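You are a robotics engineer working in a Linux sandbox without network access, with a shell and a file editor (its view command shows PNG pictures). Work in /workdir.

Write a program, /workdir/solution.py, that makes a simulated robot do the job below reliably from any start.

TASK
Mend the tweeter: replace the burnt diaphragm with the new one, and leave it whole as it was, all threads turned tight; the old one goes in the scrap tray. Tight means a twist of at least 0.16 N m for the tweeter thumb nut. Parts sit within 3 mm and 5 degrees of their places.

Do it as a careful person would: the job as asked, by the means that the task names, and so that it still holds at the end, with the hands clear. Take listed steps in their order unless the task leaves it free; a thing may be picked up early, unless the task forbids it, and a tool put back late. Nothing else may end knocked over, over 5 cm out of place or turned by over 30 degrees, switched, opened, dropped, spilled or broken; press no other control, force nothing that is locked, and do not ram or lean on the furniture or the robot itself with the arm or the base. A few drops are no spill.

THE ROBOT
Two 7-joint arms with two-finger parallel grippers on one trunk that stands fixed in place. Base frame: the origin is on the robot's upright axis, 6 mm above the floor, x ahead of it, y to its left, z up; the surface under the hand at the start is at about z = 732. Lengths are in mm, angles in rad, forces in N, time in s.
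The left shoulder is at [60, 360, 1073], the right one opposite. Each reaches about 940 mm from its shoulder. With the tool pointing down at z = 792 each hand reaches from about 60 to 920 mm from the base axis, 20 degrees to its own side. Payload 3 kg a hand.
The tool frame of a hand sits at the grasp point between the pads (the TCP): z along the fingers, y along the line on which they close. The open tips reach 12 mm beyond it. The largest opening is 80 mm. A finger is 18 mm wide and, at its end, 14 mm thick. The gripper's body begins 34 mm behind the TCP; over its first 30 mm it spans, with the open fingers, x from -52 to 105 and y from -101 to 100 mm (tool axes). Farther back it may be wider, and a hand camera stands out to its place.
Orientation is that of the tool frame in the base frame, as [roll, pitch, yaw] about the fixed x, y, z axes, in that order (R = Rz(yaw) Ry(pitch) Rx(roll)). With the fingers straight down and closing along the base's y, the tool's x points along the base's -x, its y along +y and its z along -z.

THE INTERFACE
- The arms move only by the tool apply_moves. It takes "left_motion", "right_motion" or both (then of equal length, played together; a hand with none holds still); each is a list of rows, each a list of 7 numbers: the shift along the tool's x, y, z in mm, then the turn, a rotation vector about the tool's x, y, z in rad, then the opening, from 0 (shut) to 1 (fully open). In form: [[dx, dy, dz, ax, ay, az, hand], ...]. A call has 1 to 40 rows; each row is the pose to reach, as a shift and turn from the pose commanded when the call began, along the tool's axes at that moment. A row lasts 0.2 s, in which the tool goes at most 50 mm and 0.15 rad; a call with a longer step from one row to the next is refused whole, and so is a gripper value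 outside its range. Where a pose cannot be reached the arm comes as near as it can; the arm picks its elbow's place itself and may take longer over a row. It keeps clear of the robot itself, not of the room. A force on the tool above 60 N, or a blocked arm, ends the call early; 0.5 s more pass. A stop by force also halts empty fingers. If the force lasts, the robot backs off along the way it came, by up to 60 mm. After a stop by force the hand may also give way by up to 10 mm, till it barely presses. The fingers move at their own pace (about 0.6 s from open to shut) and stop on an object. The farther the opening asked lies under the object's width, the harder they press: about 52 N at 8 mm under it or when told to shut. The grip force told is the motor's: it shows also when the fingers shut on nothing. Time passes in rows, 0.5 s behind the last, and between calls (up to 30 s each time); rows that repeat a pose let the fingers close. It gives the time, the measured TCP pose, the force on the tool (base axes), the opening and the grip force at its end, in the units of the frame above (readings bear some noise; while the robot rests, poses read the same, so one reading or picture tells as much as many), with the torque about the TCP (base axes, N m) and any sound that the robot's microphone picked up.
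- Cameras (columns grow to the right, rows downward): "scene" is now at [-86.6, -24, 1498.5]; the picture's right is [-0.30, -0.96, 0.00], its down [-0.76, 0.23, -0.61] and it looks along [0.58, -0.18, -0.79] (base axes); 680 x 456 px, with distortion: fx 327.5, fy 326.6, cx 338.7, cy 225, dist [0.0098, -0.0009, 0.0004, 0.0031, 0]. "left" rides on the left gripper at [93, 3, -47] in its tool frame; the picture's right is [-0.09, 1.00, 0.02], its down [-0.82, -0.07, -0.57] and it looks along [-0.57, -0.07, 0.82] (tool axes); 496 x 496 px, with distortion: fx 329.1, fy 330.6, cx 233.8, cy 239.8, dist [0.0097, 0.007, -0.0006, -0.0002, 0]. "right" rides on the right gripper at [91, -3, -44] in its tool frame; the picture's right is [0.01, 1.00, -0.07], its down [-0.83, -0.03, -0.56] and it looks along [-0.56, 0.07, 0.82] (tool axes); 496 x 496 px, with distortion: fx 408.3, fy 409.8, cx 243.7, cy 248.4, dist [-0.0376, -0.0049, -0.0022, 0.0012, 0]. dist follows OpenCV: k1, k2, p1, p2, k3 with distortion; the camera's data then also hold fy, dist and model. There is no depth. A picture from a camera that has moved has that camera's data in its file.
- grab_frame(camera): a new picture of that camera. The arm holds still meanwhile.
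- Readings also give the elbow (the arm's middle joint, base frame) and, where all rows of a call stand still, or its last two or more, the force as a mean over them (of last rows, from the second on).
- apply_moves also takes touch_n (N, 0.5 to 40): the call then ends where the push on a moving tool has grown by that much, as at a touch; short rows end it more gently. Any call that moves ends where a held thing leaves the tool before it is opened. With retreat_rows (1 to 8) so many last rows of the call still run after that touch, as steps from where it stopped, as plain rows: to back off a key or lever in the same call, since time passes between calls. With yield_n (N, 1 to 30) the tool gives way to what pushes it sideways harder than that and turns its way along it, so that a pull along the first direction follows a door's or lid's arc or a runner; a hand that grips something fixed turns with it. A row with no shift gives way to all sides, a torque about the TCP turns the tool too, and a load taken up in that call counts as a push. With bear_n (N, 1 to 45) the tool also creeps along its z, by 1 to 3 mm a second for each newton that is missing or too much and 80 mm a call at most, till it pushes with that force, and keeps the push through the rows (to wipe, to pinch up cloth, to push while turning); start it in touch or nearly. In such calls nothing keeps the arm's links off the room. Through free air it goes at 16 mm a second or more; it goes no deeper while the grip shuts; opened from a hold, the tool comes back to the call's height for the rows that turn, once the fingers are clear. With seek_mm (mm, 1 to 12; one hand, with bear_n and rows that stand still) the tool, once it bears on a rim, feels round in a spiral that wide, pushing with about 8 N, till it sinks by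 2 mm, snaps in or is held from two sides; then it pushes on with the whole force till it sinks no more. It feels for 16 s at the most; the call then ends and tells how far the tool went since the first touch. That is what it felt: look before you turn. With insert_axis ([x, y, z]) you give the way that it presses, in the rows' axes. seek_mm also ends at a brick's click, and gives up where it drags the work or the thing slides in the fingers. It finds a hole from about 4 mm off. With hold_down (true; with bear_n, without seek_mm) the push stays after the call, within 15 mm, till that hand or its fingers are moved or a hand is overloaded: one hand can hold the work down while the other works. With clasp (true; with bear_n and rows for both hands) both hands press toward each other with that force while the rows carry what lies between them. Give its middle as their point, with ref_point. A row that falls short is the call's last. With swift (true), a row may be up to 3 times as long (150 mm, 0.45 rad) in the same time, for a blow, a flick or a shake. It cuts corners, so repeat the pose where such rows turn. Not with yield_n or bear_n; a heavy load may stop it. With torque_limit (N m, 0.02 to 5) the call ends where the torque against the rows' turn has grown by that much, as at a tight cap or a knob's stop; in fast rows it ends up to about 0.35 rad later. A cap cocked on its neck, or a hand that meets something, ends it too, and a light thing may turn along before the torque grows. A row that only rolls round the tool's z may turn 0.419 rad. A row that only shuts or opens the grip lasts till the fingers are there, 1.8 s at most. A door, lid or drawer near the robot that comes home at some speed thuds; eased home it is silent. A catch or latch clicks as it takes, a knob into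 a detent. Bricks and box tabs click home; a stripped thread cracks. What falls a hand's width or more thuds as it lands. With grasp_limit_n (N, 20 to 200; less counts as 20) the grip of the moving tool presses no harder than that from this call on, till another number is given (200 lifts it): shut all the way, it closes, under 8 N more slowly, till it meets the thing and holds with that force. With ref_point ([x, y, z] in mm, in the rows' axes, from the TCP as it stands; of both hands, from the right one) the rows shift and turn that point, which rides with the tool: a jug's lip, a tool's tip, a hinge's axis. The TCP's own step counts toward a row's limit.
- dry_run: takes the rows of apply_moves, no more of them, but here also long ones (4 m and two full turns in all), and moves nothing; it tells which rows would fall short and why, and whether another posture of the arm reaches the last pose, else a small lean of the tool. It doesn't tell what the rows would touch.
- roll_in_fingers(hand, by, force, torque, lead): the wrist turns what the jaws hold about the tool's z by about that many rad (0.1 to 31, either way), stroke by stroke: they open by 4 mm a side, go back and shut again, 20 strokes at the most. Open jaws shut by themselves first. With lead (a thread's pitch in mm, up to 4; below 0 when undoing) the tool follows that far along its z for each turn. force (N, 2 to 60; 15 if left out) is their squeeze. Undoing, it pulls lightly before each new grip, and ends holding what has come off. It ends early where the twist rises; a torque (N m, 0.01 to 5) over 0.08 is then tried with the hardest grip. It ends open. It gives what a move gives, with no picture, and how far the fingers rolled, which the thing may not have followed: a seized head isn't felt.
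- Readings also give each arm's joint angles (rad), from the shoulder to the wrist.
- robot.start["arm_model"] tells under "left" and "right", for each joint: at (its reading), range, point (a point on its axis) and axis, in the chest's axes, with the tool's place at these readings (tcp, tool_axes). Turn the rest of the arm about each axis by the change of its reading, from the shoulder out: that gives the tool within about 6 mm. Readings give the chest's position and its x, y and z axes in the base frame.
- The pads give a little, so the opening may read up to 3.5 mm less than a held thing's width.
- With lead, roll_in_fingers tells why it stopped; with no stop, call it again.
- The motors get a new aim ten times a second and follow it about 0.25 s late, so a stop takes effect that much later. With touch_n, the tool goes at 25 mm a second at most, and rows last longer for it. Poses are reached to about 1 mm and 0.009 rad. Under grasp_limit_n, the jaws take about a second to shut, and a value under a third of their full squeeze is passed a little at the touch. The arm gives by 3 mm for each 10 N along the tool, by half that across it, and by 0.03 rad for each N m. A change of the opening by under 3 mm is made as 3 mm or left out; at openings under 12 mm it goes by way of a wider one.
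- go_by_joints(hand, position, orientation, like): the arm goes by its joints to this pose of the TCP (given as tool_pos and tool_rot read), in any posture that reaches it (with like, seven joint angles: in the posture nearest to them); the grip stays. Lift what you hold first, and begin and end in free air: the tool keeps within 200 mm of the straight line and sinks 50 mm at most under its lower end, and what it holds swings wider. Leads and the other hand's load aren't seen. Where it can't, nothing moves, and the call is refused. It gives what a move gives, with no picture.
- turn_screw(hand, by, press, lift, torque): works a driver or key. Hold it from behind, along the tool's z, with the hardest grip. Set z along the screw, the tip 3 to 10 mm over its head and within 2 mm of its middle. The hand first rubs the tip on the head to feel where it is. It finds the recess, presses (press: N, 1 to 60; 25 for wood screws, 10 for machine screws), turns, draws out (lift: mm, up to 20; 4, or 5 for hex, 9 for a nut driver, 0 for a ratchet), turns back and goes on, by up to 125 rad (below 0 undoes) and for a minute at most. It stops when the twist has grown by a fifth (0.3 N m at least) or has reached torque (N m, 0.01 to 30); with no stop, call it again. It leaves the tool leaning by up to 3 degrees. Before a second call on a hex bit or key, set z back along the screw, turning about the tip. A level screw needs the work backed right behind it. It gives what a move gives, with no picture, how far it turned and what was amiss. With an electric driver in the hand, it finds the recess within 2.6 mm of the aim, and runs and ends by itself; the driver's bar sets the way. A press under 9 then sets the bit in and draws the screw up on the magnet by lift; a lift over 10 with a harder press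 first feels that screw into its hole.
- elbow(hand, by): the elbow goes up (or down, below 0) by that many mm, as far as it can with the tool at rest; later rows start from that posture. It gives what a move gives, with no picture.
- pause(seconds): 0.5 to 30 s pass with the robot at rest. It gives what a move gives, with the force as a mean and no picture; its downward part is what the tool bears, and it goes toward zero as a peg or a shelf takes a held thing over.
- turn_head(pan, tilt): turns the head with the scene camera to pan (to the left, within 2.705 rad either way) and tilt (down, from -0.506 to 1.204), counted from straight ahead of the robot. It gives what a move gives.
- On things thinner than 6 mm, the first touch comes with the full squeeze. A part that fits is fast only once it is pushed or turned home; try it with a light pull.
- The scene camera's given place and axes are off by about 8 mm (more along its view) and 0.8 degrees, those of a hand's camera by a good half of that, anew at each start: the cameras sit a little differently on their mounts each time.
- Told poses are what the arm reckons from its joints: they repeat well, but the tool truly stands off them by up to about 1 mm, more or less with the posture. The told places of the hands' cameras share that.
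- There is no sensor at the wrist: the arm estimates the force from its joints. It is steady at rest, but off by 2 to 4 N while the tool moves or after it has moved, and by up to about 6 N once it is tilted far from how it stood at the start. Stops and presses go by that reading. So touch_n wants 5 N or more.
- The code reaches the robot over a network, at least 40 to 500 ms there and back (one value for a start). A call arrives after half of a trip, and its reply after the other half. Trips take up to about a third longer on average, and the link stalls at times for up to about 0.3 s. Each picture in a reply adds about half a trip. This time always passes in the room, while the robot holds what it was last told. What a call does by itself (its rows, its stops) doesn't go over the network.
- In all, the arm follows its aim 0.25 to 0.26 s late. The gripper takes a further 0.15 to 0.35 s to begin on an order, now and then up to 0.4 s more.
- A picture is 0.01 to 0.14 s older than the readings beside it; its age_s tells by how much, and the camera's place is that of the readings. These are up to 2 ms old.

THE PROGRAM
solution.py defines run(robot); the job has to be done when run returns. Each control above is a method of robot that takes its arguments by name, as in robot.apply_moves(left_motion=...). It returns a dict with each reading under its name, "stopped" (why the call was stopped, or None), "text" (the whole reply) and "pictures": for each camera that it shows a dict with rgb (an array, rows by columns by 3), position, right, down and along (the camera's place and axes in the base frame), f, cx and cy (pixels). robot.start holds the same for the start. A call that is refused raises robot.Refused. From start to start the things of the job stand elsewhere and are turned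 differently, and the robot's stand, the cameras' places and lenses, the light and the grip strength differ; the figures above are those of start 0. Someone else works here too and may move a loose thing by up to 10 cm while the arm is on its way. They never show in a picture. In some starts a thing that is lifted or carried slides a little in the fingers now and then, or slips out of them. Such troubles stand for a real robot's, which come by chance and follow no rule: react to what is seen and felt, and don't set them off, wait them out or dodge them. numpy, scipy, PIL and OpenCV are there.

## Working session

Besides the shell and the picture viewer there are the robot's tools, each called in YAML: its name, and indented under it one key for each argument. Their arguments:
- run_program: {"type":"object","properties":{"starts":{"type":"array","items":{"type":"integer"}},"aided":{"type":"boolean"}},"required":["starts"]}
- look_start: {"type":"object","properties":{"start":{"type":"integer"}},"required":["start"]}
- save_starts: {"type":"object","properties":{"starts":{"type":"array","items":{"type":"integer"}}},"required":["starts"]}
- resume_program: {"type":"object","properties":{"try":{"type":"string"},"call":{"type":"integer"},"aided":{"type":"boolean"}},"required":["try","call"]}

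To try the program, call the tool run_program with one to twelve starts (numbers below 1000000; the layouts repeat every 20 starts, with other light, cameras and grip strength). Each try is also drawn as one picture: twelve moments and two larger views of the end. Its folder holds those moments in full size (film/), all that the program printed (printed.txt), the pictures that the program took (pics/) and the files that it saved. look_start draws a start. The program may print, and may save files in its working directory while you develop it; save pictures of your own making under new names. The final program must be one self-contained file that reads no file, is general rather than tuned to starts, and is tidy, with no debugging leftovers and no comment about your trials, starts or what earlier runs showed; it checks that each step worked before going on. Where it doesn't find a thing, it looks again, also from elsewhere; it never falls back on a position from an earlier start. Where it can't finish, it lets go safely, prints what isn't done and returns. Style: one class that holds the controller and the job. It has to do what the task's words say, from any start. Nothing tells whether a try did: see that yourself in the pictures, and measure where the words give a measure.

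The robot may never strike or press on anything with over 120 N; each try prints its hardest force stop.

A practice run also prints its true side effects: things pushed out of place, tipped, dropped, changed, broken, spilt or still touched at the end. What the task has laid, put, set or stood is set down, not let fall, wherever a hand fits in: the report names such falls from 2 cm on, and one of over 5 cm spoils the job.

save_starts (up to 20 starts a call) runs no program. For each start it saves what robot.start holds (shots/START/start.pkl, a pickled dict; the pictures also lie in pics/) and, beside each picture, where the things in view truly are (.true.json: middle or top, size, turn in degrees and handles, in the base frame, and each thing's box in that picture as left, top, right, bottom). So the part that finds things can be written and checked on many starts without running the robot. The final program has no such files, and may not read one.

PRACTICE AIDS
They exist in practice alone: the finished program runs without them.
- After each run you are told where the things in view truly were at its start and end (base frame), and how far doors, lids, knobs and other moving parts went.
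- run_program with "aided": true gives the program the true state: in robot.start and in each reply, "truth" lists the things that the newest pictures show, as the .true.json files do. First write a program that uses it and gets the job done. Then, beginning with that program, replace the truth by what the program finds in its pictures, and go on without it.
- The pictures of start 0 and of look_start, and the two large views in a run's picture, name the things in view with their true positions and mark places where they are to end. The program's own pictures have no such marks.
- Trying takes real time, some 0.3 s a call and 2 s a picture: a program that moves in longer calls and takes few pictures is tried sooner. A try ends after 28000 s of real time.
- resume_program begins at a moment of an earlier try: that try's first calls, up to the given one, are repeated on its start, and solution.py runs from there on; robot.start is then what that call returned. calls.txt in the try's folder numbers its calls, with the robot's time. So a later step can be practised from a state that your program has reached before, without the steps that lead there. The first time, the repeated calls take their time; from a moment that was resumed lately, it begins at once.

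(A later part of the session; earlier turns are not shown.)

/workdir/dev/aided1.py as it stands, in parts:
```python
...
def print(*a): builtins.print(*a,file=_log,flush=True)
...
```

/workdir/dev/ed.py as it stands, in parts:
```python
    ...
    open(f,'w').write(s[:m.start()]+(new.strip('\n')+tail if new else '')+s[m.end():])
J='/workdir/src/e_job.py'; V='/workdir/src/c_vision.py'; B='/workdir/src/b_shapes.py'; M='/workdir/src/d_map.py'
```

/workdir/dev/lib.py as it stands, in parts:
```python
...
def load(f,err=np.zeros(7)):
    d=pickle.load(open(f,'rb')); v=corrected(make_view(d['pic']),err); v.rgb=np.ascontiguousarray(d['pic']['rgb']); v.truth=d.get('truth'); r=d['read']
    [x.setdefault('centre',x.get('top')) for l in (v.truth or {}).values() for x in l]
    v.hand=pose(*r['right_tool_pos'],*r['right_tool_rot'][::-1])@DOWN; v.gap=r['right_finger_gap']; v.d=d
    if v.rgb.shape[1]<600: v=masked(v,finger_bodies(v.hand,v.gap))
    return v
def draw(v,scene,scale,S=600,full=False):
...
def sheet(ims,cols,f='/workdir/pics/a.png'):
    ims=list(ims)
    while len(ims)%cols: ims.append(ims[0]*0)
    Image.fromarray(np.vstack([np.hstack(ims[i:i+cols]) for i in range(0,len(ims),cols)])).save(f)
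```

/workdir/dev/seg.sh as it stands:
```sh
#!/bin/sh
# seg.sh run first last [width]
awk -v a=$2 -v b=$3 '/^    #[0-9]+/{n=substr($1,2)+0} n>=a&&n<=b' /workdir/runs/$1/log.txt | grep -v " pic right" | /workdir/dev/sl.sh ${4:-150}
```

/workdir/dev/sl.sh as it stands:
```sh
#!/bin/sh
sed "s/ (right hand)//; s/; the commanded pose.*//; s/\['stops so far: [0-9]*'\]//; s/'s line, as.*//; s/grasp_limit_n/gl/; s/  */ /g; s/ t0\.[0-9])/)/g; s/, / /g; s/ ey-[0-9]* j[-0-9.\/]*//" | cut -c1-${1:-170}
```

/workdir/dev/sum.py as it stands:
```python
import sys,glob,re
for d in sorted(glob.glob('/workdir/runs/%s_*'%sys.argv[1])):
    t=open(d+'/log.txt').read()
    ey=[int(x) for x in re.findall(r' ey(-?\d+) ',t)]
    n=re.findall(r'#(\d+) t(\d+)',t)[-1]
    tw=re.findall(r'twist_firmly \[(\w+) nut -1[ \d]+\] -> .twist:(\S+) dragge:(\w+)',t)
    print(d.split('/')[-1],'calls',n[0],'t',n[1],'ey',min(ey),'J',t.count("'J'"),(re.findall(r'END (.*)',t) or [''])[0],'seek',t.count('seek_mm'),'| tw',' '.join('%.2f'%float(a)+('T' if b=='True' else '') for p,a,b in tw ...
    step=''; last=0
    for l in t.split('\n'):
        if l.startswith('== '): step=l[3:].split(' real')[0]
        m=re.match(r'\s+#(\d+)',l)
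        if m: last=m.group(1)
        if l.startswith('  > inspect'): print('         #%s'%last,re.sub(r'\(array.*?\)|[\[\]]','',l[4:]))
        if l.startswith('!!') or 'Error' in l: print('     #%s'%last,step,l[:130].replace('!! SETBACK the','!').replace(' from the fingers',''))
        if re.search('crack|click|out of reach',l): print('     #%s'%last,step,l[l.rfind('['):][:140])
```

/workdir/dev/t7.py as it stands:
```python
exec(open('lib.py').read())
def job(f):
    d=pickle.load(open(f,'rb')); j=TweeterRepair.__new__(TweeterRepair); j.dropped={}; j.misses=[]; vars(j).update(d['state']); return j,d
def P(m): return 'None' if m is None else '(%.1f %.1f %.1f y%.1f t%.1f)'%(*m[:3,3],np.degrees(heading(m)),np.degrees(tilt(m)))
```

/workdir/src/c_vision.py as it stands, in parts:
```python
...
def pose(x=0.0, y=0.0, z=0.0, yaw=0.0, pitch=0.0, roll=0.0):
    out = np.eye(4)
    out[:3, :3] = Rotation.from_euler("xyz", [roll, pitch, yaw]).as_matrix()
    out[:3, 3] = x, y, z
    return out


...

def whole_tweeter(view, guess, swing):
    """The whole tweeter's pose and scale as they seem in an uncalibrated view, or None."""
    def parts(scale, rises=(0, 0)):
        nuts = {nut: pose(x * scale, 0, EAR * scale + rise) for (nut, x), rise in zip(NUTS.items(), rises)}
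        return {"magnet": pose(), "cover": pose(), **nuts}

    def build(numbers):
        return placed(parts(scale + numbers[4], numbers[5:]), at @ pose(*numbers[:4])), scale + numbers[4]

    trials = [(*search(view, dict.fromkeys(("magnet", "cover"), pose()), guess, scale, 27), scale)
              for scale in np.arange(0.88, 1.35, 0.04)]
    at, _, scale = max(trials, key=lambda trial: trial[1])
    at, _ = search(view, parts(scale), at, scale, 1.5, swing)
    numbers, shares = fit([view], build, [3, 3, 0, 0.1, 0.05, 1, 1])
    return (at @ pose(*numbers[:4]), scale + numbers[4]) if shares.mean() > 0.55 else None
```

run_program:
  starts: [81,84,85,87,93,90,95,96,99,88]
  aided: true

```text
start 81: the program ran to its end; ended at 1269 s after 676 calls; force stops 0; side effects: none; picture: runs/023_start81/film.png
truly, at the start (base frame, mm): horn tweeter magnet middle [575.0, 2.0, 765.0], turned -21.0 degrees; throat cover middle [575.0, 2.0, 794.0], turned -21.0 degrees; new diaphragm middle [433.0, -252.0, 746.0], turned -179.0 degrees; tweeter thumb nut middle [536.0, 17.0, 792.0], turned -21.0 degrees; tweeter thumb nut middle [615.0, -13.0, 792.0], turned -21.0 degrees; scrap top [639.0, -273.0, 742.0], turned 68.0 degrees; yellow plug middle [557.0, 192.0, 745.0], turned -61.0 degrees; yellow plug middle [556.0, 249.0, 745.0], turned -98.0 degrees; yellow patch lead middle [466.0, 213.0, 741.0]; level meter middle [695.0, 175.0, 765.0], turned -82.0 degrees; green plug middle [554.0, 325.0, 745.0], turned -94.0 degrees; scrap tray middle [639.0, -273.0, 750.0], turned 68.0 degrees; green plug middle [553.0, 380.0, 745.0], turned -94.0 degrees; green patch lead middle [461.0, 358.0, 741.0]; orange plug middle [539.0, 411.0, 746.0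], turned -90.0 degrees; dummy load middle [698.0, 391.0, 765.0], turned -91.0 degrees
truly, at the end (base frame, mm): horn tweeter magnet middle [572.0, 3.0, 765.0], turned -22.0 degrees; throat cover middle [573.0, 3.0, 794.0], turned -22.0 degrees; new diaphragm middle [572.0, 2.0, 780.0], turned -95.0 degrees; tweeter thumb nut middle [533.0, 18.0, 792.0], turned -134.0 degrees; tweeter thumb nut middle [611.0, -13.0, 792.0], turned -140.0 degrees; burnt diaphragm middle [640.0, -272.0, 750.0], turned -157.0 degrees; scrap top [639.0, -273.0, 742.0], turned 68.0 degrees; level meter middle [695.0, 175.0, 765.0], turned -82.0 degrees; yellow plug middle [557.0, 192.0, 745.0], turned -61.0 degrees; yellow patch lead middle [466.0, 213.0, 741.0]; yellow plug middle [556.0, 249.0, 745.0], turned -98.0 degrees; leaflet middle [851.0, -175.0, 876.0], turned -82.0 degrees; green patch lead middle [461.0, 358.0, 741.0]; scrap tray middle [639.0, -273.0, 750.0], turned 68.0 degrees; orange plug middle [539.0, 411.0, 746.0], turned -90.0 degrees; green plug middle [553.0, 380.0, 745.0], turned -94.0 degrees
The tweeter is mended.

start 84: the program ran to its end; ended at 672 s after 508 calls; force stops 0; side effects: none; picture: runs/023_start84/film.png
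truly, at the start (base frame, mm): horn tweeter magnet middle [595.0, -81.0, 777.0], turned -163.0 degrees; throat cover middle [595.0, -81.0, 811.0], turned -163.0 degrees; new diaphragm middle [468.0, -440.0, 756.0], turned 157.0 degrees; tweeter thumb nut middle [642.0, -67.0, 810.0], turned -129.0 degrees; tweeter thumb nut middle [549.0, -95.0, 809.0], turned 116.0 degrees; burnt diaphragm middle [595.0, -81.0, 794.0], turned -163.0 degrees; scrap top [628.0, -260.0, 751.0], turned 138.0 degrees; yellow plug middle [562.0, 155.0, 753.0], turned -81.0 degrees; yellow patch lead middle [468.0, 154.0, 750.0]; level meter middle [715.0, 95.0, 773.0], turned -99.0 degrees; yellow plug middle [555.0, 195.0, 753.0], turned -78.0 degrees; green plug middle [560.0, 235.0, 753.0], turned -125.0 degrees; scrap tray middle [628.0, -260.0, 758.0], turned 138.0 degrees; green plug middle [572.0, 298.0, 753.0], turned -107.0 degrees; green patch lead middle [481.0, 298.0, 750.0]; dummy load middle [721.0, 292.0, 773.0], turned -105.0 degrees
truly, at the end (base frame, mm): horn tweeter magnet middle [595.0, -81.0, 777.0], turned -163.0 degrees; throat cover middle [595.0, -81.0, 811.0], turned -163.0 degrees; new diaphragm middle [468.0, -440.0, 756.0], turned 157.0 degrees; tweeter thumb nut middle [642.0, -67.0, 810.0], turned -129.0 degrees; tweeter thumb nut middle [549.0, -95.0, 809.0], turned 116.0 degrees; burnt diaphragm middle [595.0, -81.0, 794.0], turned -163.0 degrees; scrap top [628.0, -260.0, 751.0], turned 138.0 degrees; level meter middle [715.0, 95.0, 773.0], turned -99.0 degrees; scrap tray middle [628.0, -260.0, 758.0], turned 138.0 degrees; yellow plug middle [562.0, 155.0, 753.0], turned -81.0 degrees; yellow patch lead middle [468.0, 154.0, 750.0]; yellow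 plug middle [555.0, 195.0, 753.0], turned -78.0 degrees; leaflet middle [852.0, -206.0, 885.0], turned -101.0 degrees; green patch lead middle [481.0, 298.0, 750.0]; green plug middle [560.0, 235.0, 753.0], turned -125.0 degrees; orange plug middle [590.0, 371.0, 754.0], turned -97.0 degrees
Gave up, as the tweeter was not found. Not done: find the tweeter, take off the first nut, take off the second nut, take off the cover, scrap the old diaphragm, put on the new diaphragm, put on the cover, screw the first nut tight, screw the second nut tight, check the tweeter.

start 85: the program ran to its end; ended at 1182 s after 616 calls; force stops 0; side effects: none; picture: runs/023_start85/film.png
truly, at the start (base frame, mm): horn tweeter magnet middle [566.0, -134.0, 771.0], turned -122.0 degrees; throat cover middle [566.0, -134.0, 800.0], turned -122.0 degrees; new diaphragm middle [405.0, -353.0, 752.0], turned 105.0 degrees; tweeter thumb nut middle [589.0, -97.0, 798.0], turned -122.0 degrees; tweeter thumb nut middle [544.0, -170.0, 798.0], turned -122.0 degrees; scrap top [581.0, -300.0, 748.0], turned -82.0 degrees; yellow plug middle [492.0, 144.0, 751.0], turned -81.0 degrees; yellow patch lead middle [390.0, 167.0, 747.0]; yellow plug middle [462.0, 251.0, 751.0], turned -56.0 degrees; level meter middle [670.0, 210.0, 772.0], turned -79.0 degrees; green plug middle [472.0, 308.0, 751.0], turned -91.0 degrees; scrap tray middle [581.0, -300.0, 756.0], turned -82.0 degrees; green plug middle [487.0, 333.0, 751.0], turned -116.0 degrees; green patch lead middle [398.0, 349.0, 748.0]; leaflet middle [850.0, -90.0, 877.0], turned -79.0 degrees; dummy load middle [625.0, 386.0, 772.0], turned -87.0 degrees
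truly, at the end (base frame, mm): horn tweeter magnet middle [569.0, -120.0, 771.0], turned -122.0 degrees; throat cover middle [570.0, -120.0, 800.0], turned -122.0 degrees; new diaphragm middle [569.0, -120.0, 786.0], turned 118.0 degrees; tweeter thumb nut middle [592.0, -84.0, 798.0], turned -27.0 degrees; tweeter thumb nut middle [547.0, -156.0, 798.0], turned 130.0 degrees; burnt diaphragm middle [583.0, -300.0, 756.0], turned -76.0 degrees; scrap top [581.0, -300.0, 748.0], turned -82.0 degrees; scrap tray middle [581.0, -300.0, 756.0], turned -82.0 degrees; leaflet middle [850.0, -90.0, 877.0], turned -79.0 degrees; green patch lead middle [398.0, 349.0, 748.0]; orange plug middle [471.0, 408.0, 752.0], turned -79.0 degrees; yellow plug middle [492.0, 144.0, 751.0], turned -81.0 degrees; green plug middle [487.0, 333.0, 751.0], turned -116.0 degrees; green plug middle [472.0, 308.0, 751.0], turned -91.0 degrees; yellow plug middle [462.0, 251.0, 751.0], turned -56.0 degrees; blue plug middle [463.0, 549.0, 752.0], turned -76.0 degrees
The tweeter is mended.

start 87: the program ran to its end; ended at 1230 s after 686 calls; force stops 4, the hardest at 88 N; side effects: none; picture: runs/023_start87/film.png
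truly, at the start (base frame, mm): horn tweeter magnet middle [523.0, -145.0, 771.0], turned -123.0 degrees; throat cover middle [523.0, -145.0, 800.0], turned -123.0 degrees; new diaphragm middle [687.0, -74.0, 752.0], turned 129.0 degrees; tweeter thumb nut middle [546.0, -109.0, 798.0], turned -123.0 degrees; tweeter thumb nut middle [500.0, -180.0, 798.0], turned 51.0 degrees; burnt diaphragm middle [523.0, -145.0, 786.0], turned -123.0 degrees; scrap top [708.0, -277.0, 748.0], turned -145.0 degrees; yellow patch lead middle [524.0, 134.0, 748.0]; yellow plug middle [618.0, 161.0, 751.0], turned -77.0 degrees; scrap tray middle [708.0, -277.0, 755.0], turned -145.0 degrees; yellow plug middle [588.0, 184.0, 751.0], turned -40.0 degrees; green plug middle [617.0, 244.0, 751.0], turned -89.0 degrees; level meter middle [777.0, 151.0, 771.0], turned -68.0 degrees; green patch lead middle [529.0, 269.0, 748.0]; green plug middle [624.0, 271.0, 751.0], turned -102.0 degrees; orange plug middle [580.0, 370.0, 752.0], turned -66.0 degrees
truly, at the end (base frame, mm): horn tweeter magnet middle [523.0, -145.0, 771.0], turned -123.0 degrees; throat cover middle [523.0, -145.0, 800.0], turned -123.0 degrees; new diaphragm middle [522.0, -145.0, 786.0], turned 168.0 degrees; tweeter thumb nut middle [546.0, -110.0, 798.0], turned 153.0 degrees; tweeter thumb nut middle [500.0, -180.0, 798.0], turned 15.0 degrees; burnt diaphragm middle [708.0, -280.0, 756.0], turned -151.0 degrees; scrap top [709.0, -277.0, 748.0], turned -145.0 degrees; scrap tray middle [709.0, -277.0, 755.0], turned -145.0 degrees; yellow patch lead middle [524.0, 134.0, 748.0]; orange plug middle [580.0, 370.0, 752.0], turned -66.0 degrees; green patch lead middle [529.0, 269.0, 748.0]; yellow plug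 middle [618.0, 161.0, 751.0], turned -77.0 degrees; yellow plug middle [588.0, 184.0, 751.0], turned -40.0 degrees; blue plug middle [576.0, 525.0, 752.0], turned -57.0 degrees; green plug middle [624.0, 271.0, 751.0], turned -102.0 degrees; green plug middle [617.0, 244.0, 751.0], turned -89.0 degrees
The tweeter is mended.

start 93: the program ran to its end; ended at 1199 s after 617 calls; force stops 0; side effects: none; picture: runs/023_start93/film.png
truly, at the start (base frame, mm): horn tweeter magnet middle [539.0, -63.0, 759.0], turned -107.0 degrees; throat cover middle [539.0, -63.0, 788.0], turned -107.0 degrees; new diaphragm middle [586.0, -425.0, 740.0], turned 174.0 degrees; tweeter thumb nut middle [551.0, -22.0, 786.0], turned -107.0 degrees; tweeter thumb nut middle [527.0, -104.0, 786.0], turned -107.0 degrees; burnt diaphragm middle [539.0, -63.0, 774.0], turned -107.0 degrees; scrap top [688.0, -193.0, 736.0], turned -105.0 degrees; yellow patch lead middle [517.0, 185.0, 735.0]; yellow plug middle [610.0, 152.0, 739.0], turned -87.0 degrees; yellow plug middle [608.0, 229.0, 739.0], turned -85.0 degrees; level meter middle [729.0, 169.0, 758.0], turned -108.0 degrees; green plug middle [605.0, 281.0, 739.0], turned -91.0 degrees; green patch lead middle [514.0, 311.0, 735.0]; scrap tray middle [688.0, -193.0, 743.0], turned -105.0 degrees; green plug middle [607.0, 337.0, 739.0], turned -91.0 degrees
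truly, at the end (base frame, mm): horn tweeter magnet middle [541.0, -59.0, 759.0], turned -107.0 degrees; throat cover middle [542.0, -59.0, 788.0], turned -107.0 degrees; new diaphragm middle [542.0, -59.0, 774.0], turned 114.0 degrees; tweeter thumb nut middle [553.0, -18.0, 786.0], turned -114.0 degrees; tweeter thumb nut middle [529.0, -100.0, 786.0], turned -90.0 degrees; burnt diaphragm middle [689.0, -192.0, 744.0], turned -149.0 degrees; scrap top [689.0, -193.0, 736.0], turned -105.0 degrees; scrap tray middle [689.0, -193.0, 743.0], turned -105.0 degrees; yellow plug middle [610.0, 152.0, 739.0], turned -87.0 degrees; yellow patch lead middle [517.0, 185.0, 735.0]; level meter middle [729.0, 169.0, 758.0], turned -108.0 degrees; yellow plug middle [608.0, 229.0, 739.0], turned -85.0 degrees; green patch lead middle [514.0, 311.0, 735.0]; orange plug middle [567.0, 399.0, 740.0], turned -65.0 degrees; green plug middle [607.0, 337.0, 739.0], turned -91.0 degrees; green plug middle [605.0, 281.0, 739.0], turned -91.0 degrees
The tweeter is mended.

start 90: the program ran to its end; ended at 1170 s after 688 calls; force stops 0; side effects: none; picture: runs/023_start90/film.png
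truly, at the start (base frame, mm): horn tweeter magnet middle [695.0, -64.0, 771.0], turned -113.0 degrees; throat cover middle [695.0, -64.0, 804.0], turned -113.0 degrees; new diaphragm middle [568.0, -108.0, 750.0], turned -10.0 degrees; tweeter thumb nut middle [714.0, -21.0, 802.0], turned 113.0 degrees; tweeter thumb nut middle [676.0, -108.0, 802.0], turned -113.0 degrees; scrap top [548.0, -376.0, 746.0], turned 116.0 degrees; scrap tray middle [548.0, -376.0, 753.0], turned 116.0 degrees; yellow plug middle [612.0, 183.0, 749.0], turned -100.0 degrees; yellow patch lead middle [512.0, 227.0, 745.0]; yellow plug middle [599.0, 258.0, 749.0], turned -94.0 degrees; level meter middle [801.0, 196.0, 770.0], turned -134.0 degrees; green plug middle [662.0, 312.0, 749.0], turned -91.0 degrees; green patch lead middle [568.0, 342.0, 745.0]; green plug middle [663.0, 368.0, 749.0], turned -91.0 degrees; orange plug middle [608.0, 427.0, 750.0], turned -78.0 degrees; dummy load middle [783.0, 401.0, 770.0], turned -91.0 degrees
truly, at the end (base frame, mm): horn tweeter magnet middle [695.0, -52.0, 771.0], turned -122.0 degrees; throat cover middle [695.0, -52.0, 804.0], turned -123.0 degrees; new diaphragm middle [695.0, -52.0, 788.0], turned 40.0 degrees; tweeter thumb nut middle [720.0, -13.0, 802.0], turned 55.0 degrees; tweeter thumb nut middle [669.0, -92.0, 802.0], turned 55.0 degrees; burnt diaphragm middle [571.0, -383.0, 754.0], turned -15.0 degrees; scrap top [549.0, -376.0, 746.0], turned 116.0 degrees; leaflet middle [958.0, -108.0, 882.0], turned -88.0 degrees; yellow plug middle [612.0, 183.0, 749.0], turned -100.0 degrees; level meter middle [801.0, 196.0, 770.0], turned -134.0 degrees; green patch lead middle [568.0, 342.0, 745.0]; yellow patch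 lead middle [512.0, 227.0, 745.0]; yellow plug middle [599.0, 258.0, 749.0], turned -94.0 degrees; orange plug middle [608.0, 427.0, 750.0], turned -78.0 degrees; scrap tray middle [549.0, -376.0, 753.0], turned 116.0 degrees; green plug middle [662.0, 312.0, 749.0], turned -91.0 degrees
The tweeter is mended.

start 95: the program ran to its end; ended at 1213 s after 678 calls; force stops 0; side effects: none; picture: runs/023_start95/film.png
truly, at the start (base frame, mm): horn tweeter magnet middle [652.0, -4.0, 760.0], turned -138.0 degrees; throat cover middle [652.0, -4.0, 793.0], turned -138.0 degrees; new diaphragm middle [630.0, -410.0, 739.0], turned -156.0 degrees; tweeter thumb nut middle [687.0, 28.0, 791.0], turned -138.0 degrees; tweeter thumb nut middle [617.0, -35.0, 792.0], turned -9.0 degrees; scrap top [730.0, -259.0, 735.0], turned -130.0 degrees; yellow plug middle [659.0, 191.0, 737.0], turned -142.0 degrees; yellow patch lead middle [604.0, 286.0, 736.0]; green patch lead middle [571.0, 296.0, 734.0]; green plug middle [657.0, 287.0, 737.0], turned -58.0 degrees; yellow plug middle [702.0, 288.0, 737.0], turned -123.0 degrees; green plug middle [657.0, 362.0, 737.0], turned -64.0 degrees; level meter middle [793.0, 195.0, 757.0], turned -108.0 degrees; scrap tray middle [730.0, -259.0, 742.0], turned -130.0 degrees; orange plug middle [634.0, 421.0, 738.0], turned -112.0 degrees; dummy load middle [782.0, 382.0, 757.0], turned -88.0 degrees
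truly, at the end (base frame, mm): horn tweeter magnet middle [648.0, -8.0, 760.0], turned -145.0 degrees; throat cover middle [647.0, -8.0, 793.0], turned -145.0 degrees; new diaphragm middle [647.0, -8.0, 777.0], turned 54.0 degrees; tweeter thumb nut middle [686.0, 19.0, 791.0], turned -142.0 degrees; tweeter thumb nut middle [609.0, -35.0, 791.0], turned 179.0 degrees; burnt diaphragm middle [724.0, -261.0, 743.0], turned -173.0 degrees; scrap top [730.0, -259.0, 735.0], turned -130.0 degrees; yellow plug middle [659.0, 191.0, 737.0], turned -142.0 degrees; level meter middle [793.0, 195.0, 757.0], turned -108.0 degrees; scrap tray middle [730.0, -259.0, 742.0], turned -130.0 degrees; leaflet middle [978.0, -55.0, 855.0], turned -89.0 degrees; green plug middle [657.0, 287.0, 737.0], turned -58.0 degrees; yellow patch lead middle [604.0, 286.0, 736.0]; yellow plug middle [702.0, 288.0, 737.0], turned -123.0 degrees; green patch lead middle [571.0, 296.0, 734.0]; orange plug middle [634.0, 421.0, 738.0], turned -112.0 degrees
The tweeter is mended.

start 96: the program ran to its end; ended at 1266 s after 672 calls; force stops 0; side effects: none; picture: runs/023_start96/film.png
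truly, at the start (base frame, mm): horn tweeter magnet middle [685.0, -34.0, 766.0], turned -130.0 degrees; throat cover middle [685.0, -34.0, 798.0], turned -130.0 degrees; new diaphragm middle [556.0, -245.0, 745.0], turned 14.0 degrees; tweeter thumb nut middle [715.0, 1.0, 797.0], turned -39.0 degrees; tweeter thumb nut middle [655.0, -70.0, 796.0], turned -130.0 degrees; scrap top [676.0, -356.0, 741.0], turned -143.0 degrees; yellow patch lead middle [630.0, 170.0, 740.0]; green patch lead middle [605.0, 305.0, 740.0]; yellow plug middle [722.0, 198.0, 744.0], turned -92.0 degrees; green plug middle [705.0, 262.0, 744.0], turned -97.0 degrees; yellow plug middle [723.0, 125.0, 744.0], turned -101.0 degrees; green plug middle [685.0, 372.0, 744.0], turned -73.0 degrees; level meter middle [837.0, 160.0, 764.0], turned -78.0 degrees; scrap tray middle [676.0, -356.0, 748.0], turned -143.0 degrees; dummy load middle [810.0, 357.0, 764.0], turned -93.0 degrees; orange plug middle [656.0, 432.0, 745.0], turned -145.0 degrees
truly, at the end (base frame, mm): horn tweeter magnet middle [687.0, -32.0, 766.0], turned -130.0 degrees; throat cover middle [687.0, -32.0, 798.0], turned -130.0 degrees; new diaphragm middle [687.0, -33.0, 783.0], turned 15.0 degrees; tweeter thumb nut middle [717.0, 3.0, 796.0], turned -134.0 degrees; tweeter thumb nut middle [657.0, -68.0, 796.0], turned -125.0 degrees; burnt diaphragm middle [677.0, -355.0, 749.0], turned -88.0 degrees; scrap top [676.0, -356.0, 741.0], turned -143.0 degrees; yellow plug middle [723.0, 125.0, 744.0], turned -101.0 degrees; yellow patch lead middle [630.0, 170.0, 740.0]; level meter middle [837.0, 160.0, 764.0], turned -78.0 degrees; leaflet middle [909.0, -224.0, 877.0], turned -91.0 degrees; yellow plug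 middle [722.0, 198.0, 744.0], turned -92.0 degrees; green plug middle [705.0, 262.0, 744.0], turned -97.0 degrees; scrap tray middle [676.0, -356.0, 748.0], turned -143.0 degrees; green patch lead middle [605.0, 305.0, 740.0]; orange plug middle [656.0, 432.0, 745.0], turned -145.0 degrees
The tweeter is mended.

start 99: the program ran to its end; ended at 297 s after 193 calls; force stops 0; side effects: none; picture: runs/023_start99/film.png
truly, at the start (base frame, mm): horn tweeter magnet middle [663.0, 71.0, 768.0], turned -122.0 degrees; throat cover middle [663.0, 71.0, 799.0], turned -122.0 degrees; new diaphragm middle [674.0, -86.0, 748.0], turned -134.0 degrees; tweeter thumb nut middle [686.0, 108.0, 798.0], turned -75.0 degrees; tweeter thumb nut middle [639.0, 33.0, 797.0], turned -122.0 degrees; scrap top [511.0, -49.0, 745.0], turned 18.0 degrees; yellow plug middle [550.0, 320.0, 747.0], turned -127.0 degrees; yellow plug middle [547.0, 265.0, 747.0], turned -115.0 degrees; green plug middle [607.0, 378.0, 747.0], turned -78.0 degrees; green patch lead middle [505.0, 380.0, 744.0]; yellow patch lead middle [466.0, 331.0, 745.0]; green plug middle [579.0, 434.0, 747.0], turned -76.0 degrees; level meter middle [730.0, 299.0, 766.0], turned -113.0 degrees; dummy load middle [679.0, 493.0, 766.0], turned -84.0 degrees; orange plug middle [544.0, 534.0, 748.0], turned -59.0 degrees; scrap tray middle [511.0, -49.0, 752.0], turned 18.0 degrees
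truly, at the end (base frame, mm): horn tweeter magnet middle [548.0, 98.0, 768.0], turned 152.0 degrees; throat cover middle [548.0, 98.0, 799.0], turned 152.0 degrees; new diaphragm middle [674.0, -86.0, 748.0], turned -134.0 degrees; tweeter thumb nut middle [587.0, 77.0, 798.0], turned -162.0 degrees; tweeter thumb nut middle [508.0, 119.0, 797.0], turned 152.0 degrees; burnt diaphragm middle [548.0, 97.0, 784.0], turned 153.0 degrees; scrap top [511.0, -49.0, 745.0], turned 18.0 degrees; yellow plug middle [547.0, 265.0, 747.0], turned -115.0 degrees; scrap tray middle [511.0, -49.0, 752.0], turned 18.0 degrees; yellow plug middle [550.0, 320.0, 747.0], turned -127.0 degrees; yellow patch lead middle [466.0, 331.0, 745.0]; green patch lead middle [505.0, 380.0, 744.0]; level meter middle [730.0, 299.0, 766.0], turned -113.0 degrees; green plug middle [607.0, 378.0, 747.0], turned -78.0 degrees; green plug middle [579.0, 434.0, 747.0], turned -76.0 degrees; orange plug middle [544.0, 534.0, 748.0], turned -59.0 degrees
Gave up, as something is in the way of the first nut. Not done: take off the first nut, take off the second nut, take off the cover, scrap the old diaphragm, put on the new diaphragm, put on the cover, screw the first nut tight, screw the second nut tight, check the tweeter.

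start 88: the program ran to its end; ended at 1225 s after 697 calls; force stops 0; side effects: none; picture: runs/023_start88/film.png
truly, at the start (base frame, mm): horn tweeter magnet middle [654.0, 18.0, 771.0], turned -72.0 degrees; throat cover middle [654.0, 18.0, 802.0], turned -72.0 degrees; new diaphragm middle [455.0, -117.0, 750.0], turned -149.0 degrees; tweeter thumb nut middle [640.0, 61.0, 801.0], turned 71.0 degrees; tweeter thumb nut middle [668.0, -26.0, 800.0], turned -72.0 degrees; scrap top [638.0, -161.0, 746.0], turned 176.0 degrees; yellow plug middle [571.0, 250.0, 749.0], turned -84.0 degrees; yellow plug middle [557.0, 289.0, 749.0], turned -92.0 degrees; green plug middle [557.0, 320.0, 749.0], turned -96.0 degrees; level meter middle [749.0, 236.0, 770.0], turned -89.0 degrees; scrap tray middle [638.0, -161.0, 753.0], turned 176.0 degrees; yellow patch lead middle [470.0, 260.0, 745.0]; green plug middle [545.0, 392.0, 749.0], turned -86.0 degrees; leaflet middle [861.0, -152.0, 885.0], turned -89.0 degrees; green patch lead middle [457.0, 352.0, 745.0]; dummy load middle [696.0, 429.0, 770.0], turned -88.0 degrees
truly, at the end (base frame, mm): horn tweeter magnet middle [655.0, 18.0, 771.0], turned -72.0 degrees; throat cover middle [654.0, 17.0, 802.0], turned -72.0 degrees; new diaphragm middle [654.0, 18.0, 787.0], turned -4.0 degrees; tweeter thumb nut middle [640.0, 62.0, 800.0], turned -65.0 degrees; tweeter thumb nut middle [669.0, -26.0, 800.0], turned 32.0 degrees; burnt diaphragm middle [638.0, -142.0, 754.0], turned -129.0 degrees; scrap top [638.0, -161.0, 746.0], turned 176.0 degrees; scrap tray middle [638.0, -161.0, 753.0], turned 176.0 degrees; leaflet middle [861.0, -152.0, 885.0], turned -89.0 degrees; level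 meter middle [749.0, 236.0, 770.0], turned -89.0 degrees; yellow plug middle [571.0, 250.0, 749.0], turned -84.0 degrees; green patch lead middle [457.0, 352.0, 745.0]; yellow plug middle [557.0, 289.0, 749.0], turned -92.0 degrees; green plug middle [545.0, 392.0, 749.0], turned -86.0 degrees; yellow patch lead middle [470.0, 260.0, 745.0]; green plug middle [557.0, 320.0, 749.0], turned -96.0 degrees
The tweeter is mended.
```

```bash
cd /workdir/dev && python sum.py 023 | grep -v "inspect.*True" | cut -c1-170; python walk.py 023
```

```text
023_start81 calls 676 t 1269 ey -369 J 18 real 1835 cpu 134 seek 1 | tw 0.07 -0.03 0.06 0.19 0.19 0.45 0.35 0.23 0.13 -0.21 0.05 0.10 0.32 0.31 0.41
     #80 park [] ! first nut slipped
     #186 park [] ! cover slipped
         #197 inspect cover -> False , 'None')
     #511 reach [second nut] ! second nut slipped
023_start84 calls 508 t 672 ey -363 J 39 real 566 cpu 134 seek 0 | tw 
     #83 survey [] ! tweeter was not found
     #156 survey [] ! tweeter was not found
     #227 survey [] ! tweeter was not found
     #313 survey [] ! tweeter was not found
     #371 survey [] ! tweeter was not found
     #440 survey [] ! tweeter was not found
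     #507 survey [] ! tweeter was not found
023_start85 calls 616 t 1182 ey -365 J 8 real 1778 cpu 122 seek 0 | tw -0.03 0.08 0.03 -0.03 0.19 0.27 0.39 0.25 -0.01 -0.03 0.07 0.04 0.04 0.24 0.27 0.16
     #185 reach [old diaphragm] ! old diaphragm slipped
     #283 reach [first nut] ! first nut slipped
023_start87 calls 686 t 1230 ey -367 J 8 real 1834 cpu 131 seek 1 | tw 0.07 0.16 -0.05 0.10 0.01 0.27 0.41 0.23T 0.08 -0.09 0.47 0.17 0.13 -0.14 0.18 0.41 0.35 0.36 0.14
     #167 reach [old diaphragm] ! old diaphragm slipped
     #246 reach [cover] ! cover slipped
     #299 reach [first nut] ! first nut slipped
     #570 reach [second nut 8 0.800] ! arm was stopped in row 5 (right hand): the force on the tool passed its limit at 60 N (the readings are from after 
     #613 reach [second nut 8 0.800] ! arm was stopped in row 4 (right hand): the force on the tool passed its limit at 88 N (the readings are from after 
     #632 reach [second nut 8 0.800] ! arm was stopped in row 5 (right hand): the force on the tool passed its limit at 69 N (the readings are from after 
     #646 reach [second nut 8 0.800] ! arm was stopped in row 5 (right hand): the force on the tool passed its limit at 62 N (the readings are from after 
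023_start88 calls 697 t 1225 ey -352 J 10 real 1667 cpu 114 seek 1 | tw 0.02 -0.00 -0.01 0.11 0.26 0.17T 0.20T 0.42T 0.38T 0.23T -0.07 -0.03 -0.03 0.39T 0.23T 0.21T
     #175 reach [old diaphragm] ! old diaphragm slipped
     #205 reach [new diaphragm] ! new diaphragm slipped
     #250 reach [new diaphragm] ! new diaphragm is no longer where it was
     #526 reach [second nut] ! second nut slipped
023_start90 calls 688 t 1170 ey -398 J 15 real 1560 cpu 122 seek 0 | tw 0.06T 0.02 0.14 0.03 -0.04 -0.00 0.36 0.36 0.06 -0.14 -0.00 0.01 0.07 0.29 0.35 0.26
     #134 set_down [(551.5 53.4 777.6 y80.3 t3.4)] ! second nut slipped
     #156 hunt [second nut] ! second nut is no longer where it was
     #316 set_down [(548.5 -376.2 765.3 y163.1 t0.3)] ! old diaphragm slipped
     #349 reach [new diaphragm] ! new diaphragm slipped
023_start93 calls 617 t 1199 ey -364 J 5 real 1708 cpu 119 seek 0 | tw -0.04 -0.00 -0.02 0.03 0.07 0.19 0.23 0.48 0.51 -0.01 -0.02 -0.01 -0.00 0.03 -0.00 -0.00 0.25 0.35 
     #127 park [] ! second nut slipped
     #197 set_down [(686.9 -191.6 755.2 y31.2 t0.4)] ! old diaphragm slipped
     #229 reach [new diaphragm] ! new diaphragm slipped
         #240 inspect new diaphragm -> False , 'None')
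023_start95 calls 678 t 1213 ey -373 J 14 real 1567 cpu 115 seek 0 | tw 0.21 -0.06 -0.07 -0.11 0.34 0.36 0.29 0.01 0.02 0.05 0.22 0.31 0.20
     #75 park [] ! first nut slipped
     #151 park [] ! second nut slipped
     #320 reach [new diaphragm] ! new diaphragm slipped
         #330 inspect new diaphragm -> False , 'None')
023_start96 calls 672 t 1266 ey -397 J 3 real 1650 cpu 129 seek 0 | tw 0.04 0.05 0.01 -0.02 0.34 0.24 0.40 0.05 0.06 0.03 0.02 0.40 0.51 0.47
     #132 set_down [(550.7 -56.6 770.7 y26.0 t1.1)] ! second nut slipped
     #177 reach [cover] ! cover slipped
     #267 hunt [tray] ! tray could not be measured
     #318 reach [new diaphragm] ! new diaphragm slipped
     #390 reach [first nut] ! first nut slipped
     #530 reach [second nut] ! second nut slipped
023_start99 calls 193 t 296 ey -339 J 7 real 350 cpu 35 seek 0 | tw 
     #44 reach [first nut 8 -0.800] ! first nut is not in its place
     #56 hunt [first nut] ['right hand out of reach, approached as far as the arm can: row 2 (row 2: the arm is stretched; short by 4.0 mm and 0.07 rad)']
     #57 hunt [first nut] ['right hand out of reach, approached as far as the arm can: row 1 (row 1: the arm is stretched; short by 17.0 mm and 0.052 rad)']
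     #59 hunt [first nut] ['right hand out of reach, approached as far as the arm can: row 2 (row 2: the arm is stretched; short by 3.0 mm and 0.0 rad)']
     #60 hunt [first nut] ! fingers did not get hold of the first nut
     #62 hunt [first nut] ['right hand out of reach, approached as far as the arm can: row 3 (row 3: the arm is stretched; short by 8.0 mm and 0.0 rad)']
     #79 hunt [first nut] ['right hand out of reach, approached as far as the arm can: row 1 (row 1: the arm is stretched; short by 4.0 mm and 0.14 rad)']
     #84 hunt [first nut] ['right hand out of reach, approached as far as the arm can: row 2 (row 2: the arm is stretched; short by 7.0 mm and 0.157 rad)']
     #85 hunt [first nut] ['right hand out of reach, approached as far as the arm can: row 1 (row 1: the arm is stretched; short by 15.0 mm and 0.052 rad)']
     #87 hunt [first nut] ['right hand out of reach, approached as far as the arm can: row 2 (row 2: the arm is stretched; short by 4.0 mm and 0.0 rad)']
     #88 hunt [first nut] ! fingers did not get hold of the first nut
     #91 hunt [first nut] ['right hand out of reach, approached as far as the arm can: row 2 (row 2: the arm is stretched; short by 20.0 mm and 0.0 rad)']
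     #108 hunt [first nut] ['right hand out of reach, approached as far as the arm can: row 1 (row 1: the arm is stretched; short by 4.0 mm and 0.14 rad)']
     #115 hunt [first nut] ['right hand out of reach, approached as far as the arm can: row 2 (row 2: the arm is stretched; short by 17.0 mm and 0.017 rad)']
     #117 hunt [first nut] ['right hand out of reach, approached as far as the arm can: row 6 (row 6: the arm is stretched; short by 4.0 mm and 0.0 rad)']
     #118 hunt [first nut] ! fingers did not get hold of the first nut
     #121 hunt [first nut] ['right hand out of reach, approached as far as the arm can: row 2 (row 2: the arm is stretched; short by 14.0 mm and 0.0 rad)']
     #143 hunt [first nut] ['right hand out of reach, approached as far as the arm can: row 1 (row 1: the arm is stretched; short by 3.0 mm and 0.07 rad)']
     #169 set_down [(503.8 114.6 790.2 y87.3 t20.6)] !! SETBACK something is in the way of the first nut
     #177 set_down [(511.0 116.9 802.0 y156.1 t41.3)] !! SETBACK something is in the way of the first nut
     #185 set_down [(511.0 116.9 802.0 y156.1 t41.3)] !! SETBACK something is in the way of the first nut
     #190 set_down [(511.0 116.9 802.0 y156.1 t41.3)] ! first nut slipped
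023_start81 x1.6 y0.2 F0 w6 | x0.8 y0.2 F-1 w2 | x1.1 y0.4 F-2 w3 | x1.2 y0.1 F-0 w1 |
023_start84
023_start85 x2.8 y-0.1 F-4 w7 | x-0.9 y-0.4 F1 w1 | x2.5 y-0.5 F4 w6 | x1.1 y-0.2 F0 w0 |
023_start87 x-0.7 y-0.1 F2 w1 | x0.6 y0.0 F3 w3 | x0.7 y-0.3 F-1 w2 | x0.6 y-0.1 F-2 w1 |
023_start88 x1.3 y0.3 F0 w5 | x1.3 y0.4 F0 w3 | x0.9 y0.6 F-0 w3 | x-0.8 y0.3 F-1 w2 |
023_start90 x1.5 y0.1 F1 w3 | x1.1 y-0.2 F3 w5 | x2.9 y-0.5 F1 w4 | x1.4 y0.4 F-1 w1 |
023_start93 x-0.8 y-0.1 F2 w1 | x-0.8 y-0.5 F3 w1 | x1.0 y-0.4 F3 w0 | x1.0 y-0.2 F2 w1 |
023_start95 x-1.1 y0.5 F-1 w1 | x0.8 y0.3 F-0 w1 | x-1.5 y0.2 F2 w1 | x-2.6 y0.2 F1 w6 |
023_start96 x0.7 y0.4 F-2 w0 | x1.2 y0.2 F-0 w1 | x-0.9 y0.4 F1 w1 | x-0.9 y0.7 F-1 w1 |
023_start99
```

```bash
cd /workdir/dev && ./seg.sh 023_start84 1 75 110 | grep -v "^ #.*g 79"; grep -n "pic\|calib" ../runs/023_start84/log.txt | head -30 | cut -c1-60 | tr -s ' \n' ' '; echo; ./seg.sh 023_start99 28 110 130 | grep -v "TRUE nut" | awk 'NR<22 || /==|!!|see_held/'
```

```text
 #1 t3 0 (463.3 -417.2 1034.9 y-0.0) F [0.1 -1.0 1.2] Mz -0.02 g 80.0 0.1 
 #2 pic scene
== survey [] real 2
 #3 t4 4 (483.9 -299.7 1074.9 y0.1 t14.4) F [0.6 -2.1 1.4] Mz -0.07 g 80.0 0.0 
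 #5 t6 2 (484.4 -248.7 1074.8 y0.1 t14.4) F [1.4 -1.7 0.4] Mz -0.02 g 80.0 0.1 
 #7 t7 4 (484.3 -97.2 1075.1 y-0.0 t14.4) F [1.7 -0.2 1.2] Mz -0.02 g 80.0 0.1 
 #9 t9 4 (533.7 -72.6 1001.1 y-0.2) F [-1.0 -1.8 2.3] Mz 0.0 g 80.0 0.0 
 #11 t12 0 {'J': 1} (534.0 -72.6 1000.8 y-0.2) F [-0.7 -1.0 1.3] Mz -0.05 g 80.0 0.0 
 #12 t14 5 (544.5 -63.3 891.0 y-16.9 t23.1) F [-0.2 -0.1 2.1] Mz -0.09 g 80.0 0.0 
 #14 t17 5 (618.9 -42.4 903.0 y-3.0 t3.6) F [0.3 -1.8 1.4] Mz 0.05 g 80.0 0.0 
 #15 t18 1 (633.8 -38.5 904.6 y-0.2) F [1.0 -0.6 1.8] Mz 0.0 g 80.0 0.0 
 #17 t20 5 (616.1 -107.9 906.2 y22.6 t14.1) F [0.6 -1.3 1.6] Mz -0.11 g 80.0 0.0 
 #19 t23 5 (606.2 -106.0 903.0 y57.9 t10.6) F [2.0 -1.1 2.2] Mz -0.15 g 80.0 0.1 
 #20 t25 5 (596.1 -104.0 900.3 y93.2 t6.3) F [0.4 -0.2 0.9] Mz -0.08 g 80.0 0.1 
 #21 t26 0 {'J': 1} (595.9 -103.2 900.5 y93.0 t6.0) F [0.2 -0.9 0.7] Mz -0.07 g 80.0 0.1 
 #22 t28 5 (585.8 -101.0 897.7 y128.0 t2.2) F [0.5 -0.6 1.0] Mz -0.01 g 80.0 0.1 
 #23 t29 3 (580.3 -99.9 895.8 y149.1) F [0.7 -1.3 0.8] Mz -0.14 g 80.0 0.1 
 #25 t32 5 (589.8 -112.8 883.0 y111.5) F [0.4 0.0 2.0] Mz -0.1 g 80.0 0.0 
 #26 t34 5 (600.6 -126.7 870.8 y74.3) F [-0.2 0.7 -0.2] Mz -0.01 g 80.0 0.0 
 > calibrate [] -> False ('None' '1.1000 735.0' '[0. 0. 0. 0. 0. 0. 0.]')
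 #28 t36 5 (567.2 -101.1 935.8 y37.0) F [1.1 -0.4 -0.3] Mz -0.05 g 80.0 0.1 
 #29 t38 5 (533.6 -75.9 1000.4 y0.0) F [0.9 -2.4 0.7] Mz -0.09 g 80.0 0.1 
 #31 t42 5 (544.2 -61.4 890.7 y-16.9 t22.8) F [-1.2 -0.7 -0.3] Mz 0.05 g 80.0 0.0 
 > calibrate [] -> False ('None' '1.1000 735.0' '[0. 0. 0. 0. 0. 0. 0.]')
 #33 t44 3 (544.1 -61.9 935.3 y-17.3 t22.6) F [-0.5 -0.7 0.0] Mz -0.09 g 80.0 0.0 
 #34 t45 5 (555.5 -128.1 974.7 y11.8 t12.7) F [0.0 0.2 0.5] Mz -0.01 g 80.0 0.1 
 #35 t47 0 {'J': 1} (555.0 -127.7 973.7 y11.6 t12.3) F [-0.1 0.1 0.5] Mz -0.05 g 80.0 0.0 
 #36 t49 5 (566.2 -194.1 1013.1 y40.3 t2.2) F [0.8 -0.5 0.5] Mz 0.01 g 80.0 0.0 
 #37 t50 5 (576.8 -261.0 1052.0 y68.9 t8.2) F [1.1 0.5 0.4] Mz -0.03 g 80.0 0.1 
 #38 t52 3 (583.9 -299.8 1075.1 y86.1 t14.3) F [0.3 0.4 1.0] Mz -0.02 g 80.0 0.0 
 #40 t53 2 (584.4 -248.3 1074.3 y86.0 t14.4) F [0.4 -0.7 2.0] Mz -0.11 g 80.0 0.0 
 #42 t54 4 (584.8 -98.4 1075.2 y85.4 t14.5) F [1.3 -1.9 1.4] Mz -0.13 g 80.0 0.1 
 #44 t56 5 (562.2 -89.6 1046.3 y52.5 t8.7) F [0.2 -0.3 3.2] Mz 0.02 g 80.0 0.1 
 #45 t58 5 (539.2 -81.0 1018.5 y20.0 t3.6) F [1.2 -0.3 3.3] Mz -0.05 g 80.0 0.1 
 #46 t59 3 (526.2 -75.9 1001.1 y0.1) F [0.9 0.2 1.3] Mz -0.07 g 80.0 0.1 
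 #48 t63 5 (541.0 -64.4 909.2 y-14.3 t19.2) F [-0.6 -0.7 0.7] Mz 0.03 g 80.0 0.1 
 #49 t64 1 (544.2 -62.9 891.0 y-17.1 t23.0) F [0.1 -0.2 2.2] Mz 0.0 g 80.0 0.0 
 #51 t66 5 (620.0 -42.1 903.1 y-2.8 t3.5) F [0.3 -0.1 0.6] Mz 0.03 g 80.0 0.0 
 #52 t67 1 (634.7 -38.2 905.1 y0.0) F [-0.6 -2.2 1.8] Mz 0.01 g 80.0 0.1 
 #54 t70 5 (616.4 -107.5 905.5 y23.0 t14.4) F [1.2 0.6 1.9] Mz -0.01 g 80.0 0.0 
 #56 t73 5 (606.5 -104.7 902.8 y58.0 t10.4) F [0.6 -0.4 2.9] Mz 0.01 g 80.0 0.1 
 #57 t75 5 (596.4 -102.6 900.9 y92.9 t6.7) F [2.3 -1.0 1.3] Mz 0.02 g 80.0 0.1 
 #58 t76 0 {'J': 1} (596.4 -102.7 900.4 y92.8 t6.4) F [0.8 -1.0 0.6] Mz -0.03 g 80.0 0.1 
 #59 t78 5 (586.4 -101.6 897.2 y128.0 t2.5) F [1.1 -0.3 1.5] Mz -0.02 g 80.0 0.0 
 #60 t79 3 (580.7 -99.7 895.7 y149.2) F [0.3 -0.7 1.8] Mz 0.02 g 80.0 0.1 
 #62 t82 5 (589.5 -112.7 883.7 y111.5) F [-0.5 0.4 2.5] Mz 0.03 g 80.0 0.0 
 #63 t84 5 (599.8 -126.4 870.7 y73.9) F [0.4 -0.4 1.5] Mz -0.03 g 80.0 0.1 
 > calibrate [] -> False ('None' '1.1000 735.0' '[0. 0. 0. 0. 0. 0. 0.]')
 #65 t86 5 (562.3 -105.6 934.8 y37.3) F [0.5 -0.1 0.3] Mz -0.01 g 80.0 0.1 
 #66 t88 5 (525.0 -84.0 1000.0 y0.2) F [-0.3 -0.7 0.9] Mz -0.09 g 80.0 0.1 
 #68 t91 5 (541.5 -66.2 910.1 y-14.1 t18.9) F [-0.9 0.3 0.7] Mz -0.01 g 80.0 0.0 
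 #69 t92 1 (545.2 -62.7 891.7 y-16.9 t22.8) F [-0.9 -0.7 1.1] Mz -0.04 g 80.0 0.0 
 #71 t95 5 (633.7 -38.2 905.8 y-0.1) F [-0.9 -0.1 2.1] Mz 0.02 g 80.0 0.0 
 #73 t98 5 (616.8 -107.9 905.3 y22.8 t14.3) F [0.4 0.5 1.7] Mz 0.06 g 80.0 0.1 
 #75 t100 5 (606.7 -105.3 902.8 y57.9 t10.4) F [0.9 -0.6 2.6] Mz -0.09 g 80.0 0.1 
4: #2 pic scene 7: #4 pic right 9: #6 pic right 11: #8 pic right 13: #10 pic right 16: #13 pic right 19: #16 pic right 21: #18 pic right 27: #24 pic right 30: #27 pic right 31: > calibrate [] -> False ('None', '1.1000 735.0', '[0. 0 34: #30 pic right 36: #32 pic right 37: > calibrate [] -> False ('None', '1.1000 735.0', '[0. 0 44: #39 pic right 46: #41 pic right 48: #43 pic right 52: #47 pic right 55: #50 pic right 58: #53 pic right 60: #55 pic right 66: #61 pic right 69: #64 pic right 70: > calibrate [] -> False ('None', '1.1000 735.0', '[0. 0 73: #67 pic right 76: #70 pic right 78: #72 pic right 80: #74 pic right 86: #80 pic right 89: #83 pic right 
 #28 t47 5 (679.5 76.7 903.2 y35.6) F [0.7 1.0 0.3] Mz -0.15 g 80.1 0.0 
 #29 t49 3 (685.5 107.4 903.8 y12.7) F [1.2 -0.1 -0.5] Mz -0.17 g 80.1 0.1 
 > tw (662.2 70.7 777.0 y58.2) 1.00 cov(0.1 -0.1 0.0)0.88 fir(0.1 0.0 1.5)0.92 sec(-0.1 0.0 0.9)0.93
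 #31 t52 1 (685.7 108.4 901.8 y12.2) F [1.2 1.4 -1.8] Mz -0.1 g 29.6 0.0 
 #32 t53 3 (686.3 107.9 848.6 y12.2) F [1.9 0.8 -1.5] Mz -0.15 g 29.6 0.0 
 > tw (662.1 70.6 777.0 y58.4) 0.93 cov(0.0 -0.2 0.0)0.82 fir(0.1 0.0 2.2)0.90 sec(-0.0 0.0 1.2)0.77
 #34 t57 13 {'touch_n': 8} (685.9 108.6 815.0 y12.7) F [1.0 1.8 -0.6] Mz -0.01 g 29.6 0.1 
 #35 t60 3 {'gl': 45} (685.4 108.2 814.6 y12.2) F [2.5 0.8 -1.6] Mz -0.03 g 20.8 32.9 
 #36 t61 3 (685.4 108.3 814.6 y12.1) F [-5.6 -5.4 14.4] Mz -0.02 g 20.8 32.8 
 #37 t63 5 (685.6 108.1 814.6 y27.1) F [-5.3 -8.2 16.7] Mz -0.07 g 20.8 32.6 
 > tw (662.0 70.7 777.0 y58.3) 0.97 cov(0.1 0.1 0.0)0.92 fir(0.0 0.0 4.0)0.81 sec(-0.0 0.0 0.4)0.50
 > watch_nut [first nut] -> 0.002 RISE 4.01
 #39 t66 5 (685.5 108.1 814.7 y42.4) F [-7.6 -7.5 18.5] Mz -0.04 g 20.8 33.3 
 > tw (662.0 70.8 777.0 y58.3) 0.91 cov(-0.1 -0.0 0.0)0.74 fir(0.0 -0.0 17.8)0.30 sec(0.0 0.0 0.9)0.69
 > watch_nut [first nut] -> -0.000 RISE 17.80
 #41 t70 3 (684.7 109.0 813.6 y42.9) F [1.3 1.7 0.4] Mz 0.05 g 29.9 0.1 
 > twist_firmly [first nut 1 2] -> {twist:0.090 dragge:False} 
== reach [first nut 8 -0.800] real 96
 #42 t71 5 (684.5 108.8 902.1 y42.9) F [1.4 0.4 -1.2] Mz -0.08 g 29.9 0.0 
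 #43 t73 4 (685.9 108.2 902.4 y11.9) F [0.6 1.1 0.3] Mz -0.01 g 29.9 0.0 
 > tw (662.3 70.9 777.0 y58.0) 0.94 cov(0.2 -0.1 0.0)0.88 fir(-0.0 -0.0 17.1)0.38 sec(-0.0 0.0 1.2)0.93
!! SETBACK the first nut is not in its place
== take_off [first nut] real 99
== take [first nut] real 99
== reach [first nut] real 99
== hunt [first nut] real 99
!! SETBACK the fingers did not get hold of the first nut
== take_off [first nut] real 117
== take [first nut] real 117
== reach [first nut] real 117
== hunt [first nut] real 117
!! SETBACK the fingers did not get hold of the first nut
== take_off [first nut] real 145
== take [first nut] real 145
== reach [first nut] real 145
== hunt [first nut] real 145
```

```bash
cd /workdir/dev && cat > /tmp/v.py <<'E'
exec(open('t7.py').read())
src=open('/workdir/src/c_vision.py').read(); s=src[src.index('def whole_tweeter'):]
exec(s.replace("    return (at @ pose(*numbers[:4]), scale + numbers[4]) if shares.mean() > 0.55 else None","    print(P(at @ pose(*numbers[:4])),scale,numbers[4:],shares); return build(numbers)"))
ims=[]; at=pose(604,-80,770.6,0.3)
for n in (10,13,16,18,24,27):
    v=load('../runs/023_start84/x_%03d.pkl'%n); sc,k=whole_tweeter(v,at,0.2); at=sc[0][1]; ims.append(draw(v,sc,k,400,True))
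sheet(ims,3)
E
python /tmp/v.py
```

```text
(600.2 -80.6 770.6 y16.4 t0.0) 1.2800000000000002 [0.   1.78 0.28] [0.96 0.96 0.95 0.96]
(608.5 -83.3 770.6 y16.7 t0.0) 1.3200000000000003 [ 0.06 -2.59  1.  ] [0.87 0.97 0.56 0.96]
(592.6 -85.2 770.6 y16.5 t0.0) 1.3200000000000003 [0.03 2.03 0.  ] [0.92 0.91 0.97 0.  ]
(595.6 -74.2 770.6 y16.2 t0.0) 1.3200000000000003 [0.03 2.26 0.95] [0.99 0.84 1.   0.77]
(593.4 -77.5 770.6 y16.4 t0.0) 1.3200000000000003 [ 0.04  1.07 -0.22] [0.99 0.85 0.63 0.43]
(595.3 -67.1 770.6 y15.3 t0.0) 1.3200000000000003 [ 0.05 -2.55 -0.91] [0.59 0.54 0.43 0.34]
```

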